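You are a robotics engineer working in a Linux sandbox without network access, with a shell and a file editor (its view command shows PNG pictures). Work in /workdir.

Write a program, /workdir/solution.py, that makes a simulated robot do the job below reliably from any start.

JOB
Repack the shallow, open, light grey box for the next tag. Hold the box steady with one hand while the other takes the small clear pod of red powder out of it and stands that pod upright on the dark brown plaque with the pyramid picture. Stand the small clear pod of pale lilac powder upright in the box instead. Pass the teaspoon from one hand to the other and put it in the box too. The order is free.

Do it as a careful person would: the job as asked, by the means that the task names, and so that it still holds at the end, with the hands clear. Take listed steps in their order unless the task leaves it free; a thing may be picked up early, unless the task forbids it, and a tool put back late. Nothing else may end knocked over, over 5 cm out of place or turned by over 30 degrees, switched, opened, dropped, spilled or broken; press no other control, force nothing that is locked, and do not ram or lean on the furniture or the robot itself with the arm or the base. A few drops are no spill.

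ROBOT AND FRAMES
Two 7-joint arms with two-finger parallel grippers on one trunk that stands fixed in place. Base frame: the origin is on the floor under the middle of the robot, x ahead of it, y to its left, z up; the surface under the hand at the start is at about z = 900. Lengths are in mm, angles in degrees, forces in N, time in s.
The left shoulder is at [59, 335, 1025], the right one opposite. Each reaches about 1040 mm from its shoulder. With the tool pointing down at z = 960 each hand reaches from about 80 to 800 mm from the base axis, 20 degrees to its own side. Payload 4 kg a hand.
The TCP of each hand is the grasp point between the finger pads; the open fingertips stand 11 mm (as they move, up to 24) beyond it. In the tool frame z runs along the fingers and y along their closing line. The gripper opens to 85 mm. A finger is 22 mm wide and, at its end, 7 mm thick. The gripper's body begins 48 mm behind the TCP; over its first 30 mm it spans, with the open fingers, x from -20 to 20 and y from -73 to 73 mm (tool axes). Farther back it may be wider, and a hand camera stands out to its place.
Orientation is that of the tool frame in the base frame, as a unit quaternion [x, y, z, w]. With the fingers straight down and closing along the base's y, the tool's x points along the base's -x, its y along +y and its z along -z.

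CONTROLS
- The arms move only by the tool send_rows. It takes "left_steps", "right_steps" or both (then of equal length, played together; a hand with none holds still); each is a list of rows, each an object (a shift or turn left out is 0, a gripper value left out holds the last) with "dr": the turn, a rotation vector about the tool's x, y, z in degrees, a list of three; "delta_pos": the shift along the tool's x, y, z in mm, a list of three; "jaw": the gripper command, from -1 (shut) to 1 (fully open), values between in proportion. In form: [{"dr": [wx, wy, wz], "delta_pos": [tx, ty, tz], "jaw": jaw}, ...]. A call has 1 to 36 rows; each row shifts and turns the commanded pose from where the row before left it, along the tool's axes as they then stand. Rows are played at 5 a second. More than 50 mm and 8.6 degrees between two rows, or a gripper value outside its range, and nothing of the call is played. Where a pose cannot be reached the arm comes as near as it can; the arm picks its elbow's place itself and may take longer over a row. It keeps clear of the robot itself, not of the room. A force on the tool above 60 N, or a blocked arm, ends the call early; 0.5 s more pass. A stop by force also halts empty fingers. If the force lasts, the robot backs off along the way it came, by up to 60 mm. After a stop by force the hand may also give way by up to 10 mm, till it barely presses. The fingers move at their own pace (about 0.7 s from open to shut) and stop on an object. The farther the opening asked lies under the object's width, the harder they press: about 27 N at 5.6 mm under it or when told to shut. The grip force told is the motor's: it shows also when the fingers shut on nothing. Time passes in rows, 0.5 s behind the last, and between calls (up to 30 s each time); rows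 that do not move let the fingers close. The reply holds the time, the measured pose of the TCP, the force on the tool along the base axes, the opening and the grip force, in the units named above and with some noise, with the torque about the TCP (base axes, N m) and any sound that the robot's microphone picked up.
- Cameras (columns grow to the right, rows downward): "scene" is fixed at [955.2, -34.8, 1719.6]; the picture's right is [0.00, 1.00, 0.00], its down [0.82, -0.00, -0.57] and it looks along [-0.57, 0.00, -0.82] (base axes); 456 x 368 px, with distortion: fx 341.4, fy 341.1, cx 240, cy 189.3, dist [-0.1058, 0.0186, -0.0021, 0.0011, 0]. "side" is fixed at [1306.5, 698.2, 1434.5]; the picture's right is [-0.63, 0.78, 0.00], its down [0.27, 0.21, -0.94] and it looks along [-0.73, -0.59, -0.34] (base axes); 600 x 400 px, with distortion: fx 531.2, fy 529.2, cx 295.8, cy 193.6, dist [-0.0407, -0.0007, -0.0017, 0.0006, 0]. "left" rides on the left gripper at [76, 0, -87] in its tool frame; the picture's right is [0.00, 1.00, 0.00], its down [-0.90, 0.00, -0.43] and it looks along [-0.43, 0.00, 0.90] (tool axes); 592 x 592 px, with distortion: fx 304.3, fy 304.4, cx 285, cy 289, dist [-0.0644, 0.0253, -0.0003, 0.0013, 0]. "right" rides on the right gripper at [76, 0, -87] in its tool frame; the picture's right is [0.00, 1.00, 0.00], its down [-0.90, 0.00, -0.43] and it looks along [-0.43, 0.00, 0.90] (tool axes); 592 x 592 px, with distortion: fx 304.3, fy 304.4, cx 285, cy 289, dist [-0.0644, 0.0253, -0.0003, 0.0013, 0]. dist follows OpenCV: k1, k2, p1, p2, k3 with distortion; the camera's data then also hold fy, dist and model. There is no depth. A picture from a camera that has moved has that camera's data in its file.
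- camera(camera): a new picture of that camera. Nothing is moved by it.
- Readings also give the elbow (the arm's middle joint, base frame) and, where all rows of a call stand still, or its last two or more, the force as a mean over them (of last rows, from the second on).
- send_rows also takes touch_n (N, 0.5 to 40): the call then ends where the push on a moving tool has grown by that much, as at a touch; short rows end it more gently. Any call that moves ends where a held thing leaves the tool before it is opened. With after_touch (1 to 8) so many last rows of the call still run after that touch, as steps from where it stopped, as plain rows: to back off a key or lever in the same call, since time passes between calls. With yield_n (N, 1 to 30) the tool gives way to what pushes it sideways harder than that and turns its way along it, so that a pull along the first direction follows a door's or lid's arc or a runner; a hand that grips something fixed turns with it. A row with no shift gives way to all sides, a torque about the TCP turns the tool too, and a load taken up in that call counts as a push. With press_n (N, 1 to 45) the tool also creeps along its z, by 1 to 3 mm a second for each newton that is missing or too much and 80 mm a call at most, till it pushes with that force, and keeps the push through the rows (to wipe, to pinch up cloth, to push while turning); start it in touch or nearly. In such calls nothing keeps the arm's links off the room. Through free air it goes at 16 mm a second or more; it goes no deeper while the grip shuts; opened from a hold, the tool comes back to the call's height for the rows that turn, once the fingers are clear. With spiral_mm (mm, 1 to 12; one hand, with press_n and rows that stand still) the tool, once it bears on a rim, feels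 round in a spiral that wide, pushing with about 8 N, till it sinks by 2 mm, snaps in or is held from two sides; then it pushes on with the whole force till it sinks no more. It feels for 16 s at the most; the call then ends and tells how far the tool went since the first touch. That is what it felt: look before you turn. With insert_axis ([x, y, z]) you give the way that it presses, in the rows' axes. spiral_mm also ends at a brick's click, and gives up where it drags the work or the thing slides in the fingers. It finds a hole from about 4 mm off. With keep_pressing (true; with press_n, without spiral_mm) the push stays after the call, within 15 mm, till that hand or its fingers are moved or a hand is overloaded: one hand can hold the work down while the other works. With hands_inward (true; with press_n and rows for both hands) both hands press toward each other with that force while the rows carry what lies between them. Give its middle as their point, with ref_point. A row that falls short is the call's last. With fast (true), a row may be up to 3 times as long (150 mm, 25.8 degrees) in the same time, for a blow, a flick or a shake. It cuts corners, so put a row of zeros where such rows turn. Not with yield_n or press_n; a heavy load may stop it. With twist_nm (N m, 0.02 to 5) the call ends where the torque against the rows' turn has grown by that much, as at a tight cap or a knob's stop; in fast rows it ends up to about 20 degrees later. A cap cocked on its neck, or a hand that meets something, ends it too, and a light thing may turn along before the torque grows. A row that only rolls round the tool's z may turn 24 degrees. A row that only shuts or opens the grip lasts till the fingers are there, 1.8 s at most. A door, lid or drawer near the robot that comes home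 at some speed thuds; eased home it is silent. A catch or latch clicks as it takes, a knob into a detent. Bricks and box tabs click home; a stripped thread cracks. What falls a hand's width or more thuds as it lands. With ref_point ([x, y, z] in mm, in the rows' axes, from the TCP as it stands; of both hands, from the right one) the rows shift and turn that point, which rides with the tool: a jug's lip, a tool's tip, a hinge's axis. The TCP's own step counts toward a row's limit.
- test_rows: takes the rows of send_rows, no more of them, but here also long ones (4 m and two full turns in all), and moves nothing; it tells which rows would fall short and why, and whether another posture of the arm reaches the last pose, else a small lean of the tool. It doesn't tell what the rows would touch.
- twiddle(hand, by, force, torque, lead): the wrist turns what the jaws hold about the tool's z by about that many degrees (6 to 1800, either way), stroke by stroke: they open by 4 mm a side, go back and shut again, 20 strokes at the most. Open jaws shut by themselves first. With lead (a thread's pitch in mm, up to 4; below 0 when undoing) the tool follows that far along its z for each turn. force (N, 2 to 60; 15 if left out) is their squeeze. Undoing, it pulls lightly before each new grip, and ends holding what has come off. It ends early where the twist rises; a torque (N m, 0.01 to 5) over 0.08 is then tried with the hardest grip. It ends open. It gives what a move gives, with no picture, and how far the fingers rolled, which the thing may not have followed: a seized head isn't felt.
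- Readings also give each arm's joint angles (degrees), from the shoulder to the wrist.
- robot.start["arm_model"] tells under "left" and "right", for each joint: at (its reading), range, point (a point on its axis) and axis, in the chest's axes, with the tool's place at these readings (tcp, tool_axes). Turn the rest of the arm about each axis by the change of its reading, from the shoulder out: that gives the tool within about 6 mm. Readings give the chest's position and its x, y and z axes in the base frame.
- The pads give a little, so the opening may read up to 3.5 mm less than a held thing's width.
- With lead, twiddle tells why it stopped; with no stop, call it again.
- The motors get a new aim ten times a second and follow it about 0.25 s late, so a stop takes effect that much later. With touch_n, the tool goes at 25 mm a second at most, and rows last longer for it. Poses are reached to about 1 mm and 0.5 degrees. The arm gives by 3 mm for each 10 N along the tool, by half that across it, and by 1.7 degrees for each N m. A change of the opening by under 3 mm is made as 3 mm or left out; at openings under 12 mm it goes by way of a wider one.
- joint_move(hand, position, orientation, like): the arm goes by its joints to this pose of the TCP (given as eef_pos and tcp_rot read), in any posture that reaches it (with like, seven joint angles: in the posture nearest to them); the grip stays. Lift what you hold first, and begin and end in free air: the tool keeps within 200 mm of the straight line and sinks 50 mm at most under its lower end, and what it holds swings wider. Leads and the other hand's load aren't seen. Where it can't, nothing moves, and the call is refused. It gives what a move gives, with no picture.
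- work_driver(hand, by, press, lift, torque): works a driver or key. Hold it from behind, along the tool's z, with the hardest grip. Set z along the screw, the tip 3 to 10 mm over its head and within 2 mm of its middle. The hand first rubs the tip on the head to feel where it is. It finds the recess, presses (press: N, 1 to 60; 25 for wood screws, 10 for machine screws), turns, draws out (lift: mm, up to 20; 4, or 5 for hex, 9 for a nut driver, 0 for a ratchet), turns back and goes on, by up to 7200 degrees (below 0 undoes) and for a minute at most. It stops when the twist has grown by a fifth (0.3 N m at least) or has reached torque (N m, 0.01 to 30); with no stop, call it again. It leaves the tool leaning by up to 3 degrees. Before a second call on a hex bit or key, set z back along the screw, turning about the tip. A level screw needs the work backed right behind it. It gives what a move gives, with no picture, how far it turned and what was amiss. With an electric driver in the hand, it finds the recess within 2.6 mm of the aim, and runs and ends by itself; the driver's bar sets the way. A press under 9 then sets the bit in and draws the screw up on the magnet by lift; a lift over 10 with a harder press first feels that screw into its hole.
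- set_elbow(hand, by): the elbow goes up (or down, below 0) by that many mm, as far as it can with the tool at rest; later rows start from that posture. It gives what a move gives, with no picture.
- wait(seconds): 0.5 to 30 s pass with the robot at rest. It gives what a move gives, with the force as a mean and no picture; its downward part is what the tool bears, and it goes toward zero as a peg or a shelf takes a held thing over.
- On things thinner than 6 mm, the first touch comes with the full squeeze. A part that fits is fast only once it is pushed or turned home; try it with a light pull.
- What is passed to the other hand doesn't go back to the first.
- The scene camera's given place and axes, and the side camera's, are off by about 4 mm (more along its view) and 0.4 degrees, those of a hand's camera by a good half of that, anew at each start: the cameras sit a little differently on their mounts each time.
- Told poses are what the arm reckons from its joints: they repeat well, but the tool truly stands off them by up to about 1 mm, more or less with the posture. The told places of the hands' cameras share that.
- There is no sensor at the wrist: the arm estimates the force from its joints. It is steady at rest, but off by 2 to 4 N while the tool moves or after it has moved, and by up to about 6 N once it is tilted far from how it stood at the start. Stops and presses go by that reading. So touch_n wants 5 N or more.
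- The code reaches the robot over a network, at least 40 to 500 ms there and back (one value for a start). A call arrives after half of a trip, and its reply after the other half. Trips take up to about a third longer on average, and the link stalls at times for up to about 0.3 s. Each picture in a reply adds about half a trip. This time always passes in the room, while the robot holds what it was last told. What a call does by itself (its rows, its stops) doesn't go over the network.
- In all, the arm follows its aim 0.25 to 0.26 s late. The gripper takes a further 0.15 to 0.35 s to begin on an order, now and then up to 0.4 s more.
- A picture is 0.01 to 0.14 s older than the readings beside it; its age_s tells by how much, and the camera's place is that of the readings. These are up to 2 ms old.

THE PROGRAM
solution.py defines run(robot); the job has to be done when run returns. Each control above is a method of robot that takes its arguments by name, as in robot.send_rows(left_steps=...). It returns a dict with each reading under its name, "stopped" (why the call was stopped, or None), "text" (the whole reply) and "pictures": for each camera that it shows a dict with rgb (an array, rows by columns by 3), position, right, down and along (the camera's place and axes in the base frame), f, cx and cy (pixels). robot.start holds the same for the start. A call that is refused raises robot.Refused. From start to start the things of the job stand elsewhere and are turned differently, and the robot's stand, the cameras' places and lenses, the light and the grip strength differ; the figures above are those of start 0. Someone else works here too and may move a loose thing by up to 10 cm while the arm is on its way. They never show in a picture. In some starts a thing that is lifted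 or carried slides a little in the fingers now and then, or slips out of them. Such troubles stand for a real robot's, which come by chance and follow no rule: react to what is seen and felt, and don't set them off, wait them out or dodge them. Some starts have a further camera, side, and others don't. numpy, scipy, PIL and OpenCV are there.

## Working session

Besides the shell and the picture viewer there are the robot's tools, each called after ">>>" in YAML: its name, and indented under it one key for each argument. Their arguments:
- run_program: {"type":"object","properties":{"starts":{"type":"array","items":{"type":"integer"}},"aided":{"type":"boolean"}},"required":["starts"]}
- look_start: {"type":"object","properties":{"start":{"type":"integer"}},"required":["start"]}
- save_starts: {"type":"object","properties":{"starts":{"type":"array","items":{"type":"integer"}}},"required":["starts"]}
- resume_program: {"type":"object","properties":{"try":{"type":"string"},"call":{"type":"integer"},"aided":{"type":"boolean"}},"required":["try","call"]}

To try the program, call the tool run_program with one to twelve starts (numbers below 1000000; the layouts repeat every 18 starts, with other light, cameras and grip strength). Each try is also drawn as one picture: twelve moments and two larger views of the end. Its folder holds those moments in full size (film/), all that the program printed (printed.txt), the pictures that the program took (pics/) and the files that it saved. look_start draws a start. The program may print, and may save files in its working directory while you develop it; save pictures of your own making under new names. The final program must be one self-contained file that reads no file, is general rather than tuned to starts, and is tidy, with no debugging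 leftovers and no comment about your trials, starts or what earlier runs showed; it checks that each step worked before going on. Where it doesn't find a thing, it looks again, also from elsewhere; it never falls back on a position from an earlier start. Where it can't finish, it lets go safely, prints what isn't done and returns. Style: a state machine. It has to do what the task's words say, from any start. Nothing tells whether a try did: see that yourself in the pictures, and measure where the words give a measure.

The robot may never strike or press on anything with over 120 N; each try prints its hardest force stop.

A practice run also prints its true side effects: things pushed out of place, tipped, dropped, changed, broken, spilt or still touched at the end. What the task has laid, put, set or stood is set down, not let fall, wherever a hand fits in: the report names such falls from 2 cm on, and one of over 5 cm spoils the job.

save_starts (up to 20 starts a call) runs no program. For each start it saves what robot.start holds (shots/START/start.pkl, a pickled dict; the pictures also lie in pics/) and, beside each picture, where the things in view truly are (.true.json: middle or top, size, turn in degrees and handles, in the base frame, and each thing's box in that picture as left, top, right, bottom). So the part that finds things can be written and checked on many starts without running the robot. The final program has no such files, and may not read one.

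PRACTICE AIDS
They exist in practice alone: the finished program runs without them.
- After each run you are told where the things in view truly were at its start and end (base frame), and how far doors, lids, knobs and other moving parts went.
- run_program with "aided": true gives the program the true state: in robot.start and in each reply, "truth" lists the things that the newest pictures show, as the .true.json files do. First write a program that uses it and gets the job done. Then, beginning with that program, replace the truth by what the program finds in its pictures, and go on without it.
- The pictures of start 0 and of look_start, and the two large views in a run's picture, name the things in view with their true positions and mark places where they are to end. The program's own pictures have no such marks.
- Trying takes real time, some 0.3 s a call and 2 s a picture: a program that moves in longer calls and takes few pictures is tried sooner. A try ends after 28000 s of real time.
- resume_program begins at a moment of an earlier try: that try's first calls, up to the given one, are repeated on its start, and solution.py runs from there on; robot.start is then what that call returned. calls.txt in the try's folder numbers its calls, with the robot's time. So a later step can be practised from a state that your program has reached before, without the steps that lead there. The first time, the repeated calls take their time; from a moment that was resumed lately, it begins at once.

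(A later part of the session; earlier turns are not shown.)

```bash
cd /workdir && ls && cat build.sh && cat src/a_head.py src/c_arm.py
```

```text
build.sh
dev
final.py
old
pics
runs
shots
solution.py
src
start0
summ.py
#!/bin/bash
cd /workdir
cat src/a_head.py src/b_vision.py src/c_arm.py src/d_job.py > final.py
if [ "$1" = final ]; then cp final.py solution.py; else cat final.py dev/harness.py $2 > solution.py; fi
python3 -m pyflakes final.py 2>/dev/null; python3 -c "import ast;ast.parse(open('solution.py').read())"; wc -l final.py
"""Repack the grey box: red pod out onto the plaque, lilac pod in, teaspoon passed over and in.

Things are found by fitting their known outlines to the cameras' pictures. A state machine
runs the steps, checks each by sight or by the fingers' opening, and repeats one that failed.
Lengths are in mm and angles in degrees, in the robot's base frame.
"""
import math
from collections import Counter, namedtuple
from contextlib import suppress
from enum import Enum, auto
from itertools import product

import cv2
import numpy as np
from scipy.ndimage import distance_transform_edt
from scipy.spatial.transform import Rotation

TABLE = 900.0
UP = np.array([0.0, 0.0, 1.0])
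WIDE_OPEN = 85.0


# ---------------------------------------------------------------- geometry

def heading(degrees):
    return np.array([math.cos(math.radians(degrees)), math.sin(math.radians(degrees)), 0.0])


def bearing(vector):
    return math.degrees(math.atan2(vector[1], vector[0]))


def nearest_angle(angle, to, period=360.0):
    return angle + period * round((to - angle) / period)


def apart(a, b):
    return math.hypot(a[0] - b[0], a[1] - b[1])


def at_height(point, z):
    return np.array([point[0], point[1], z], float)


def turned(yaw):
    return np.column_stack([heading(yaw), heading(yaw + 90), UP])


def tool_axes(azimuth, tilt):
    """The tool with its camera toward the azimuth and its fingers swung that way by the tilt."""
    side, lean = heading(azimuth), math.radians(tilt)
    x = side * math.cos(lean) + UP * math.sin(lean)
    z = side * math.sin(lean) - UP * math.cos(lean)
    return np.column_stack([x, np.cross(z, x), z])


def fingertip(gap):
    """How far the fingertips stand beyond the TCP at an opening; they swing on an arc."""
    return math.sqrt(57.15 ** 2 - (gap / 2 - 5) ** 2) - 32.1


def block(xs, ys, zs):
    return np.array([(x, y, z) for x in xs for y in ys for z in zs], float)


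class Found(namedtuple("Found", "at yaw score", defaults=(0.0, 0.0))):
    """Where a thing stands (the middle of its foot), how it is turned and how well it fitted."""

    def place(self, local):
        return self.at + np.asarray(local, float) @ turned(self.yaw).T

    def local(self, points):
        return (points - self.at) @ turned(self.yaw)

    def beyond(self, points, size):
        """How far points lie outside a rectangle round the thing; below 0 inside it."""
        return (np.abs(self.local(points)[..., :2]) - np.divide(size, 2)).max(-1)


# ---------------------------------------------------------------- moving

class Setback(Exception):
    """A step went wrong in a way that a fresh look and another try may mend."""


class OutOfReach(Setback):
    pass


class NotFound(Setback):
    pass


class Grasp(namedtuple("Grasp", "at azimuth tilt opening width")):
    """A pose of the tool, the opening that its fingers come with and the width that they shut on."""

    @classmethod
    def around(cls, point, depth, width, azimuth, tilt, opening):
        """The grasp whose fingertips, once shut to the width, reach past a point by the depth."""
        at = point + tool_axes(azimuth, tilt)[:, 2] * (depth - fingertip(width))
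        return cls(at, azimuth, tilt, opening, width)

    def like(self, other):
        return np.linalg.norm(self.at - other.at) < 7 and abs(self.azimuth - other.azimuth) < 10

    def hull(self):
        """Points on the fingers, their links and the front of the gripper's body."""
        inner, tip = self.opening / 2, fingertip(self.opening)
        half = np.vstack([block((-11, 0, 11), (inner, inner + 8), tip - np.arange(0, 26, 5)),
                          block((-15, 0, 15), (inner, inner + 22), [tip - 32]),
                          block((-20, 20), (0, 36, 73), [-48])])
        return self.at + np.vstack([half, half * [1, -1, 1]]) @ tool_axes(self.azimuth, self.tilt).T


Load = namedtuple("Load", "thing foot turn tilt")


class Arm:
    """One arm. Its load tells where the held thing's foot lies in the tool and how it is turned."""
    WRIST, REACH = 309.5, 715.0
    CLEAR, INSPECT, SURVEY = TABLE + 100, TABLE + 130, TABLE + 260
    SHUT = 1.2

    def __init__(self, robot, readings, name):
        self.robot, self.readings, self.name = robot, readings, name
        self.side = 1 if name == "left" else -1
        self.shoulder = np.array(readings["chest position"]) + [59, 335 * self.side, 0]
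        self.load = None

    @property
    def position(self):
        return np.array(self.readings[self.name + "_eef_pos"], float)

    @property
    def axes(self):
        return Rotation.from_quat(self.readings[self.name + "_tcp_rot"]).as_matrix()

    @property
    def gap(self):
        return self.readings[self.name + "_finger_gap"]

    @property
    def azimuth(self):
        """Counted through whole turns, as the last joint has wound them."""
        wound = self.facing(self.position) - self.side * self.readings[self.name + "_joint angles"][6]
        return nearest_angle(bearing(self.axes[:, 1]) + 90, wound)

    @property
    def tilt(self):
        x = self.axes[:, 0]
        return math.degrees(math.atan2(x[2], x @ heading(self.azimuth)))

    def facing(self, point):
        return bearing(point - self.shoulder)

    def tilt_to_reach(self, point, azimuth, least):
        for tilt in range(least, 52, 2):
            wrist = point - self.WRIST * tool_axes(azimuth, tilt)[:, 2]
            if np.linalg.norm(wrist - self.shoulder) < self.REACH:
                return tilt
        return 52

    def unfold(self):
        """Takes the posture, elbow up and wrist unwound, that all later moves begin from."""
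        self.readings.update(self.robot.joint_move(
            hand=self.name, position=[330.0, 230.0 * self.side, self.SURVEY],
            orientation=Rotation.from_matrix(tool_axes(0, 20)).as_quat().tolist(),
            like=[15 * self.side, -10, 0, 105, 0, 60, 0]))

    def _send(self, rows, **options):
        reply = self.robot.send_rows(**{self.name + "_steps": rows}, **options)
        self.readings.update(reply)
        return reply["stopped"]

    def _rows(self, goal, azimuth, tilt, pace):
        axes, way = self.axes, goal - self.position
        begin = np.array([self.azimuth, self.tilt])
        change = np.array([azimuth, tilt]) - begin
        askew = Rotation.from_matrix(tool_axes(*begin).T @ axes).as_rotvec()
        turn = np.linalg.norm(change) + math.degrees(np.linalg.norm(askew))
        count = max(1, math.ceil(np.linalg.norm(way) / pace), math.ceil(turn / 8.3))
        rows = []
        for part in np.arange(1, count + 1) / count:
            then = tool_axes(*(begin + change * part)) @ Rotation.from_rotvec(askew * (1 - part)).as_matrix()
            rows.append({"delta_pos": (axes.T @ way / count).tolist(),
                         "dr": np.degrees(Rotation.from_matrix(axes.T @ then).as_rotvec()).tolist()})
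            axes = then
        return rows

    def move(self, goal, azimuth=None, tilt=None, pace=45.0, opening=None):
        """Goes straight to a pose, by so many mm a row; what is left out stays as it is."""
        azimuth = self.azimuth if azimuth is None else azimuth
        tilt = self.tilt if tilt is None else tilt
        for leg in range(4):
            off, askew = np.linalg.norm(goal - self.position), math.hypot(azimuth - self.azimuth, tilt - self.tilt)
            if off < (2.5 if leg else 1.0) and askew < 1.5:
                return
            rows = self._rows(goal, azimuth, tilt, pace)[:36]
            if opening is not None:
                rows[0]["jaw"] = 2 * opening / WIDE_OPEN - 1
            stopped = self._send(rows)
            if stopped:
                raise Setback(stopped)
            self.check_load()
        if np.linalg.norm(goal - self.position) > 5 or abs(azimuth - self.azimuth) > 10:
            raise OutOfReach(f"the {self.name} hand cannot reach {goal.round()}")

    def feel(self, goal, azimuth, tilt, pace=5.0, force=6.0):
        """Goes gently toward a pose until something is touched; tells how much of the way is left."""
        for _ in range(4):
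            before = self.position
            stopped = self._send(self._rows(goal, azimuth, tilt, pace)[:36], touch_n=force)
            self.check_load()
            left = np.linalg.norm(goal - self.position)
            if left < 3.5 or (stopped and np.linalg.norm(self.position - before) < 3):
                break
        return left

    def set_fingers(self, opening):
        if abs(self.gap - opening) > 1.5:
            self._send([{"jaw": 2 * opening / WIDE_OPEN - 1}])

    def shut_on(self, grasp):
        """Shuts the fingers and tells whether they stopped at the grasp's width; if not, they open again."""
        self.set_fingers(0)
        holds = self.gap > self.SHUT and abs(self.gap - grasp.width) < 5
        if not holds:
            self.set_fingers(grasp.opening)
        return holds

    def check_load(self):
        if self.load and self.gap < self.SHUT:
            raise Setback(f"the {self.load.thing.name} has left the {self.name} hand")

    def take_on(self, thing, found):
        foot = self.axes.T @ (found.at - self.position) * [1, 0, 1]
        self.load = Load(thing, foot, nearest_angle(0, found.yaw - self.azimuth, 180), self.tilt)

    def carried(self):
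        return Found(self.position + self.axes @ self.load.foot, self.azimuth + self.load.turn)

    def position_for(self, foot, azimuth, tilt):
        """Where the tool must be for the load's foot to come to a point."""
        return foot - tool_axes(azimuth, tilt) @ self.load.foot

    def carry(self, foot, azimuth):
        """Takes the load to a point, lifting it first where that lies higher."""
        goal = self.position_for(foot, azimuth, self.load.tilt)
        if self.position[2] < goal[2] - 4:
            self.move(at_height(self.position, goal[2]), pace=15)
        self.move(goal, azimuth, self.load.tilt, pace=25)

    def release(self):
        self.load = None
        self.set_fingers(min(self.gap + 18, WIDE_OPEN))
        self.withdraw()

    def withdraw(self):
        """Draws back along the fingers until they are over all things on the table."""
        along, low = self.axes[:, 2], self.CLEAR - self.position[2]
        if low > 3:
            self.move(self.position + along * low / min(along[2], -0.5), pace=25)

    def travel(self, goal, azimuth, tilt, opening):
        if self.load:
            self.move(at_height(self.position, max(self.position[2], self.CLEAR)), pace=15)
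            self.move(goal, azimuth, tilt, pace=25)
        else:
            self.withdraw()
            self.move(goal, azimuth, tilt, opening=opening)
            self.set_fingers(opening)

    def hover(self, grasp, opening):
        self.travel(at_height(grasp.at, self.CLEAR), grasp.azimuth, grasp.tilt, opening)

    def overlook(self, spot, height):
        goal = at_height(spot, height) - [60, 0, 0]
        self.travel(goal, 0, self.tilt_to_reach(goal, 0, 20), WIDE_OPEN)

    def park(self):
        self.travel(np.array([380.0, 400.0 * self.side, self.SURVEY]), 0, 20, WIDE_OPEN)
```

```bash
cd /workdir && cat src/d_job.py
```

```text
# ---------------------------------------------------------------- finding and taking

class Table:
    """What is known of the things on the table, and the ways to look for them."""
    LOOKOUTS = [(390, 230), (800, 110), (520, -60), (660, 380)]
    MIDDLE, HALF = np.array([600.0, 0.0, TABLE]), (360, 540)
    RIM = TABLE + BOX.height

    def __init__(self, robot, arms):
        self.robot, self.arms = robot, arms
        self.known, self.failed_grasps = {}, []
        self.last_view = None

    def look(self, camera):
        shot = self.robot.camera(camera=camera)["pictures"][camera]
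        self.last_view = View(shot, self.arms)
        return self.last_view

    def in_box(self, point):
        return BOX in self.known and self.known[BOX].beyond(point, BOX.size) < 0

    def on_rim(self, spoon):
        beyond = self.known[BOX].beyond(spoon.place(SPOON.CORE), BOX.size)
        return beyond.min() < 0 and beyond.max() > -5

    def ground(self, point):
        """The point under another one on which a small thing would stand."""
        plaque, rise = self.known.get(PLAQUE), 0.0
        if self.in_box(point):
            rise = BOX.FLOOR
        elif plaque and plaque.beyond(point, PLAQUE.PICTURE) < 0:
            rise = PLAQUE.height
        elif plaque and plaque.beyond(point, PLAQUE.size) < 0:
            rise = PLAQUE.LEDGE
        return at_height(point, TABLE + rise)

    def footing(self, thing, point):
        return at_height(point, TABLE) if thing in (BOX, PLAQUE) else self.ground(point)

    def sightings(self, thing, view, near, reach):
        fits = thing.candidates(view, self.footing(thing, near), reach)
        fits = [fit._replace(at=self.footing(thing, fit.at)) for fit in fits]
        fits += [thing.refine(view, view.in_line(fit.at, self.RIM), fit.yaw)
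                 for fit in fits if thing is SPOON and self.on_rim(fit)]
        return sorted(fits, key=lambda fit: -fit.score)

    def guesses(self, thing, arm):
        """Places where the thing may be: its last one, then what is seen from more and more sides."""
        last = self.known.get(thing)
        spots = [np.array([x, y * arm.side, TABLE]) for x, y in self.LOOKOUTS]
        if last:
            yield last
            spots.insert(0, last.at)
        if last and arm.load:
            yield from self.sightings(thing, self.look("scene"), last.at, 130)[:1]
            for angle in arm.azimuth + np.array([180, 90, -90, 0]):
                yield Found(last.at + 90 * heading(angle), last.yaw)
        for spot in spots:
            with suppress(OutOfReach):
                arm.overlook(spot, arm.SURVEY)
            yield from self.sightings(thing, self.look(arm.name), spot + [90, 0, 0], (230, 300))[:3]
        yield from self.sightings(thing, self.look("scene"), self.MIDDLE, self.HALF)[:3]

    def locate(self, thing, arm, stand_over):
        """Finds the thing: a look from the pose that stand_over takes must agree with the guess."""
        for guess in self.guesses(thing, arm):
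            for _ in range(4):
                try:
                    stand_over(guess)
                except OutOfReach:
                    break
                fits = self.sightings(thing, self.look(arm.name), guess.at, 125)
                if not fits:
                    break
                if thing.same(fits[0], guess, 12):
                    found = fits[0]._replace(score=max(fits[0].score, guess.score))
                    if found.score < thing.sure:
                        break
                    self.known[thing] = found
                    return found
                guess = fits[0]
        raise NotFound(f"the {thing.name} was not found")

    def inspect(self, thing, arm):
        return self.locate(thing, arm, lambda guess: arm.overlook(guess.at, arm.INSPECT))

    def obstacles(self, thing, found):
        """The solid things beside one that is to be taken, each with its place."""
        others = [(other, place) for other, place in self.known.items()
                  if other not in (thing, BOX) and place.beyond(found.at, other.size) > 0]
        pods = self.sightings(ANY_POD, self.last_view, found.at, 90)
        return others + [(ANY_POD, pod) for pod in pods if apart(pod.at, found.at) > 40 and pod.score > ANY_POD.sure]

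    def room(self, grasp, obstacles):
        """The least distance that the gripper keeps from the box's walls and other things."""
        hull, gaps = grasp.hull(), [20.0]
        for thing, place in obstacles:
            gaps.extend(place.beyond(hull[hull[:, 2] < place.at[2] + thing.height + 2], thing.size))
        box, low = self.known[BOX], hull[hull[:, 2] < self.RIM + 2]
        gaps.extend(-box.beyond(low, BOX.INSIDE) if self.in_box(grasp.at) else box.beyond(low, BOX.size))
        return min(gaps)

    def roomiest(self, grasps, thing, found):
        """Of the grasps that have not failed, the first with room enough, or else the one with the most."""
        obstacles = self.obstacles(thing, found)
        return max(grasps, key=lambda grasp: (not any(map(grasp.like, self.failed_grasps)),
                                              min(self.room(grasp, obstacles), 4.0)))

    def spoon_grasp(self, spoon, azimuth):
        levels = [self.ground(spoon.at)[2] + 1.5] + [self.RIM + 2.5] * bool(self.on_rim(spoon))
        return self.roomiest(spoon_grasps(spoon, azimuth, levels), SPOON, spoon)


def box_grasp(box):
    """A pinch on the box's right wall, leaning back to leave room for the other hand."""
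    wall = box.place((-9, 0.5 - BOX.size[1] / 2, BOX.height))
    return Grasp.around(wall, 11.0, 3.0, box.yaw, 30, 30.0)


def pod_grasps(arm, pod, azimuth, least_tilt):
    """Grasps of a pod, the better ones first; the last ones take only its lid, over any wall."""
    for (height, least), opening, turn in product([(22, least_tilt), (35, 6)], (64.0, 54.0),
                                                  (0, 25, -25, 50, -50, 75, -75, 90)):
        point = pod.at + height * UP
        tilt = arm.tilt_to_reach(point, azimuth + turn, least)
        yield Grasp.around(point, 12.0, Pod.size[0], azimuth + turn, tilt, opening)


def spoon_grasps(spoon, azimuth, levels):
    """Grasps from straight above with the fingertips down to one of the levels, the better ones first."""
    for level, (slack, aside), (along, width) in product(levels, [(20, 0), (14, 0), (14, 4), (14, -4)],
                                                         SPOON.WIDTH_AT.items()):
        yield Grasp.around(at_height(spoon.place((along, aside, 0)), level), 0.0, width, azimuth, 0, width + slack)


# ---------------------------------------------------------------- the job

class State(Enum):
    UNFOLD = auto()
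    CHOOSE = auto()
    FIND_PLAQUE = auto()
    HOLD_BOX = auto()
    TAKE_RED = auto()
    STAND_RED = auto()
    CHECK_RED = auto()
    TAKE_SPOON = auto()
    REST_SPOON = auto()
    PASS_SPOON = auto()
    SIGHT_SPOON = auto()
    RETAKE_SPOON = auto()
    CARRY_SPOON = auto()
    LAY_SPOON = auto()
    CHECK_SPOON = auto()
    TAKE_LILAC = auto()
    STAND_LILAC = auto()
    CHECK_LILAC = auto()
    FINISH = auto()


Part = namedtuple("Part", "thing first check aim")
PARTS = [Part(RED_POD, State.FIND_PLAQUE, State.CHECK_RED, "stand the red pod on the plaque"),
         Part(SPOON, State.TAKE_SPOON, State.CHECK_SPOON, "pass the teaspoon over and put it in the box"),
         Part(LILAC_POD, State.TAKE_LILAC, State.CHECK_LILAC, "stand the lilac pod in the box")]


class Job:
    """The state machine. Each state is a method that gives the next one or raises a Setback."""
    SETBACKS = 12
    POD_SEAT, SPOON_LANE, SPOON_REST = (22, -20, BOX.FLOOR), (-27, 0, BOX.FLOOR), (-20, -140, 0)
    POD_HEIGHT, SPOON_HEIGHT = TABLE + 33, TABLE + 46
    HANDS_APART = 52.0

    def __init__(self, robot):
        readings = dict(robot.start)
        self.left, self.right = self.arms = [Arm(robot, readings, name) for name in ("left", "right")]
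        self.table = Table(robot, self.arms)
        self.troubles = (Setback, robot.Refused)
        self.part, self.setbacks = None, Counter()
        self.placed, self.confirmed, self.given_up = set(), set(), set()

    def run(self):
        state = State.UNFOLD
        while state is not State.FINISH:
            try:
                state = getattr(self, state.name.lower())()
            except self.troubles as trouble:
                print(f"{state.name}: {trouble}")
                state = self.after_setback(state, trouble)
        self.finish()

    def after_setback(self, state, trouble):
        """Frees the empty hands; the state is then tried again, unless its part has had too many."""
        for arm in self.arms:
            if arm.load and arm.gap < arm.SHUT:
                self.note_where_left(arm)
                arm.load = None
            if not arm.load:
                with suppress(*self.troubles):
                    arm.withdraw()
        self.setbacks[self.part] += self.SETBACKS // 2 if isinstance(trouble, NotFound) else 1
        if self.setbacks[self.part] < self.SETBACKS:
            return state
        self.given_up.add(self.part)
        self.let_go()
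        return State.CHOOSE

    def note_where_left(self, arm):
        thing, place = arm.load.thing, arm.carried()
        if thing is not BOX:
            self.table.known[thing] = Found(self.table.ground(place.at), place.yaw, thing.sure)

    def let_go(self):
        """Sets down whatever is held, where it is, and takes both hands out of the way."""
        for arm in self.arms:
            with suppress(*self.troubles):
                if arm.load and arm.load.thing is not BOX:
                    self.note_where_left(arm)
                    goal = arm.position_for(self.table.known[arm.load.thing].at, arm.azimuth, arm.tilt)
                    arm.feel(goal, arm.azimuth, arm.tilt)
            with suppress(*self.troubles):
                if arm.load:
                    arm.release()
                arm.park()

    def finish(self):
        self.let_go()
        for part in PARTS:
            if part not in self.confirmed:
                print(f"Not done: {part.aim}.")

    def take(self, thing, arm, plan, look_opening=None):
        """Finds the thing, goes down round it, sees that it is still there and shuts on it."""
        def stand_over(guess):
            grasp = plan(guess)
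            arm.hover(grasp, look_opening or grasp.opening)

        found = self.table.locate(thing, arm, stand_over)
        grasp = plan(found)
        self.confirmed.clear()
        arm.hover(grasp, grasp.opening)
        arm.move(grasp.at + 36 * UP, grasp.azimuth, grasp.tilt)
        if arm.feel(grasp.at, grasp.azimuth, grasp.tilt) > 7:
            self.table.failed_grasps.append(grasp)
            raise Setback(f"the fingers met something over the {thing.name}")
        seen = thing.refine(self.table.look(arm.name), found.at, found.yaw)
        if seen.score < thing.likely or not thing.same(seen, found, 12):
            raise Setback(f"the {thing.name} is no longer between the fingers")
        if not arm.shut_on(grasp):
            self.table.failed_grasps.append(grasp)
            raise Setback(f"the fingers did not shut on the {thing.name}")
        arm.take_on(thing, found._replace(at=self.table.footing(thing, found.at)))
        return found

    def stand(self, support, seat, azimuth):
        """Carries the pod low over the support, looks at that once more and sets the pod on its seat."""
        arm = self.left

        def stand_over(guess):
            arm.carry(at_height(guess.place(seat), self.POD_HEIGHT), azimuth(guess))

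        found = self.table.locate(support, arm, stand_over)
        stand_over(found)
        goal = arm.position_for(found.place(seat) - 2 * UP, azimuth(found), arm.load.tilt)
        if arm.feel(goal, azimuth(found), arm.load.tilt, pace=2.0, force=5.0) > 17:
            raise Setback(f"the {arm.load.thing.name} met something over the {support.name}")
        self.note_where_left(arm)
        arm.release()

    def lay(self, arm, spot, azimuth):
        """Lowers the spoon until it, or nearly a fingertip, is on the ground, and lets go."""
        tilt = max(arm.load.tilt, -25)
        pose = Grasp(arm.position_for(spot, azimuth, tilt), azimuth, tilt, arm.gap, arm.gap)
        goal = pose.at + (spot[2] + 1.5 - pose.hull()[:, 2].min()) * UP
        arm.move(goal + 30 * UP, azimuth, tilt, pace=15)
        arm.feel(goal, azimuth, tilt, pace=2.5, force=5.0)
        self.note_where_left(arm)
        arm.release()

    def verdict(self, holds, remedy):
        if holds:
            self.placed.add(self.part)
            self.confirmed.add(self.part)
            return State.CHOOSE
        print(f"The {self.part.thing.name} is not in its place.")
        self.setbacks[self.part] += 1
        if self.setbacks[self.part] < self.SETBACKS:
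            return remedy
        self.given_up.add(self.part)
        return State.CHOOSE

    def unfold(self):
        for arm in self.arms:
            arm.unfold()
        return State.CHOOSE

    def choose(self):
        """Goes to the first part that is open; then each is seen once more to have stayed so."""
        if self.right.load:
            self.right.release()
        parts = [part for part in PARTS if part not in self.given_up]
        steps = [(part, part.first) for part in parts if part not in self.placed]
        steps += [(part, part.check) for part in reversed(parts) if part not in self.confirmed]
        if not steps:
            return State.FINISH
        self.part, state = steps[0]
        return state

    def find_plaque(self):
        self.table.inspect(PLAQUE, self.left)
        return State.HOLD_BOX

    def hold_box(self):
        self.take(BOX, self.right, box_grasp, WIDE_OPEN)
        return State.TAKE_RED

    def take_red(self):
        if not self.right.load:
            return State.HOLD_BOX
        box = self.table.known[BOX]

        def plan(pod):
            lean = int(np.interp(apart(pod.at, self.right.position), (60, 105), (50, 25)))
            return self.table.roomiest(pod_grasps(self.left, pod, box.yaw - 90, lean), RED_POD, pod)

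        self.table.known.setdefault(RED_POD, Found(box.place((0, BOX.size[1] / 5, BOX.FLOOR))))
        self.take(RED_POD, self.left, plan)
        return State.STAND_RED

    def stand_red(self):
        if not self.left.load:
            return State.TAKE_RED
        self.stand(PLAQUE, (0, 0, PLAQUE.height), lambda plaque: -90.0)
        return State.CHECK_RED

    def check_red(self):
        pod = self.table.inspect(RED_POD, self.left)
        plaque = self.table.inspect(PLAQUE, self.left)
        return self.verdict(plaque.beyond(pod.at, PLAQUE.PICTURE) < -12, State.TAKE_RED)

    def take_spoon(self):
        def plan(spoon):
            return self.table.spoon_grasp(spoon, nearest_angle(spoon.yaw, self.right.facing(spoon.at)))

        self.left.park()
        if BOX not in self.table.known:
            self.table.inspect(BOX, self.right)
        spoon = self.take(SPOON, self.right, plan, WIDE_OPEN)
        if self.table.on_rim(spoon) or apart(self.right.position, spoon.place(SPOON.NECK)) > 10:
            return State.REST_SPOON
        self.draw_toward(self.right, self.SPOON_LANE)
        return State.PASS_SPOON

    def rest_spoon(self):
        """Lays a spoon that is held awkwardly beside the box, to take it anew by its neck."""
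        arm, box = self.right, self.table.known[BOX]
        if arm.load:
            spot, azimuth = box.place(self.SPOON_REST), nearest_angle(box.yaw, arm.facing(box.at), 180)
            self.draw_toward(arm, self.SPOON_REST)
            arm.carry(at_height(spot, self.SPOON_HEIGHT), azimuth)
            self.lay(arm, spot, azimuth)
        return State.TAKE_SPOON

    def draw_toward(self, arm, spot):
        """Brings the spoon away from its neighbours, toward a spot of the box, before it is turned."""
        foot = at_height(arm.carried().at, self.SPOON_HEIGHT)
        way = at_height(self.table.known[BOX].place(spot), self.SPOON_HEIGHT) - foot
        arm.carry(foot + way * 100 / max(np.linalg.norm(way), 100), arm.azimuth)

    def over_lane(self, arm, azimuth):
        """Brings the spoon over its lane in the box, as the arm's own camera sees that."""
        def stand_over(box):
            arm.carry(at_height(box.place(self.SPOON_LANE), self.SPOON_HEIGHT), box.yaw + azimuth)

        self.table.locate(BOX, arm, stand_over)

    def pass_spoon(self):
        """The right hand holds the spoon by its neck over the box; the left takes the handle's end."""
        giver, taker = self.right, self.left
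        if not giver.load:
            return State.SIGHT_SPOON if taker.load else State.TAKE_SPOON
        self.over_lane(giver, -90.0)
        spoon = giver.carried()
        handle = at_height(giver.position - self.HANDS_APART * heading(spoon.yaw), spoon.at[2] + 1.5)
        for sag in (0, 9):
            grasp = Grasp.around(handle - sag * UP, 12.0, 9.0, spoon.yaw + 180, -34, 30.0)
            taker.travel(grasp.at - 60 * tool_axes(grasp.azimuth, grasp.tilt)[:, 2], grasp.azimuth, grasp.tilt, 30.0)
            giver.check_load()
            if taker.feel(grasp.at, grasp.azimuth, grasp.tilt) > 6:
                raise Setback("the left hand met something on its way to the teaspoon")
            if taker.shut_on(grasp):
                break
        else:
            raise Setback("the left hand missed the teaspoon's handle")
        taker.take_on(SPOON, spoon)
        giver.release()
        taker.check_load()
        return State.SIGHT_SPOON

    def sight_spoon(self):
        """Measures the held spoon and the box in one picture, so that its errors are common to both."""
        watcher, holder = self.right, self.left
        if not holder.load:
            return State.CHECK_SPOON
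        spoon, box = holder.carried(), self.table.known[BOX]
        watcher.travel(at_height(spoon.at, TABLE + 160), box.yaw - 90, 0, WIDE_OPEN)
        view = self.table.look(watcher.name)
        spoons = [fit for fit in SPOON.candidates(view, spoon.at, 25) if SPOON.same(fit, spoon, 25)]
        boxes = [fit for fit in self.table.sightings(BOX, view, box.at, 125) if fit.score > BOX.sure]
        if boxes:
            self.table.known[BOX] = boxes[0]
        if spoons:
            holder.load = holder.load._replace(foot=holder.axes.T @ (spoons[0].at - holder.position))
        watcher.park()
        return State.LAY_SPOON

    def retake_spoon(self):
        def plan(spoon):
            return self.table.spoon_grasp(spoon, nearest_angle(spoon.yaw, self.left.facing(spoon.at) + 45, 180))

        self.right.park()
        self.take(SPOON, self.left, plan, WIDE_OPEN)
        return State.CARRY_SPOON

    def carry_spoon(self):
        if self.left.load:
            self.draw_toward(self.left, self.SPOON_LANE)
            self.over_lane(self.left, nearest_angle(90, self.left.azimuth, 180))
        return State.LAY_SPOON

    def lay_spoon(self):
        arm, box = self.left, self.table.known[BOX]
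        if arm.load:
            self.lay(arm, box.place(self.SPOON_LANE), nearest_angle(box.yaw + 90, arm.azimuth, 180))
        return State.CHECK_SPOON

    def check_spoon(self):
        self.right.park()
        spoon = self.table.inspect(SPOON, self.left)
        box = self.table.inspect(BOX, self.left)
        spine = spoon.place(SPOON.CORE)
        inside = box.beyond(spine, BOX.size).max() < -2
        leaves_room = PARTS[-1] in self.placed or box.local(spine)[:, 0].max() < self.SPOON_LANE[0] + 14
        return self.verdict(inside and leaves_room, State.RETAKE_SPOON)

    def take_lilac(self):
        def plan(pod):
            azimuth = max(self.left.facing(pod.at), -20.0)
            return self.table.roomiest(pod_grasps(self.left, pod, azimuth, 38), LILAC_POD, pod)

        self.right.park()
        if BOX not in self.table.known:
            self.table.inspect(BOX, self.left)
        self.take(LILAC_POD, self.left, plan)
        return State.STAND_LILAC

    def stand_lilac(self):
        if not self.left.load:
            return State.TAKE_LILAC
        self.stand(BOX, self.POD_SEAT, lambda box: box.yaw - 20)
        return State.CHECK_LILAC

    def check_lilac(self):
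        pod = self.table.inspect(LILAC_POD, self.left)
        box = self.table.inspect(BOX, self.left)
        return self.verdict(box.beyond(pod.at, BOX.INSIDE) < -15, State.TAKE_LILAC)


def run(robot):
    Job(robot).run()
```

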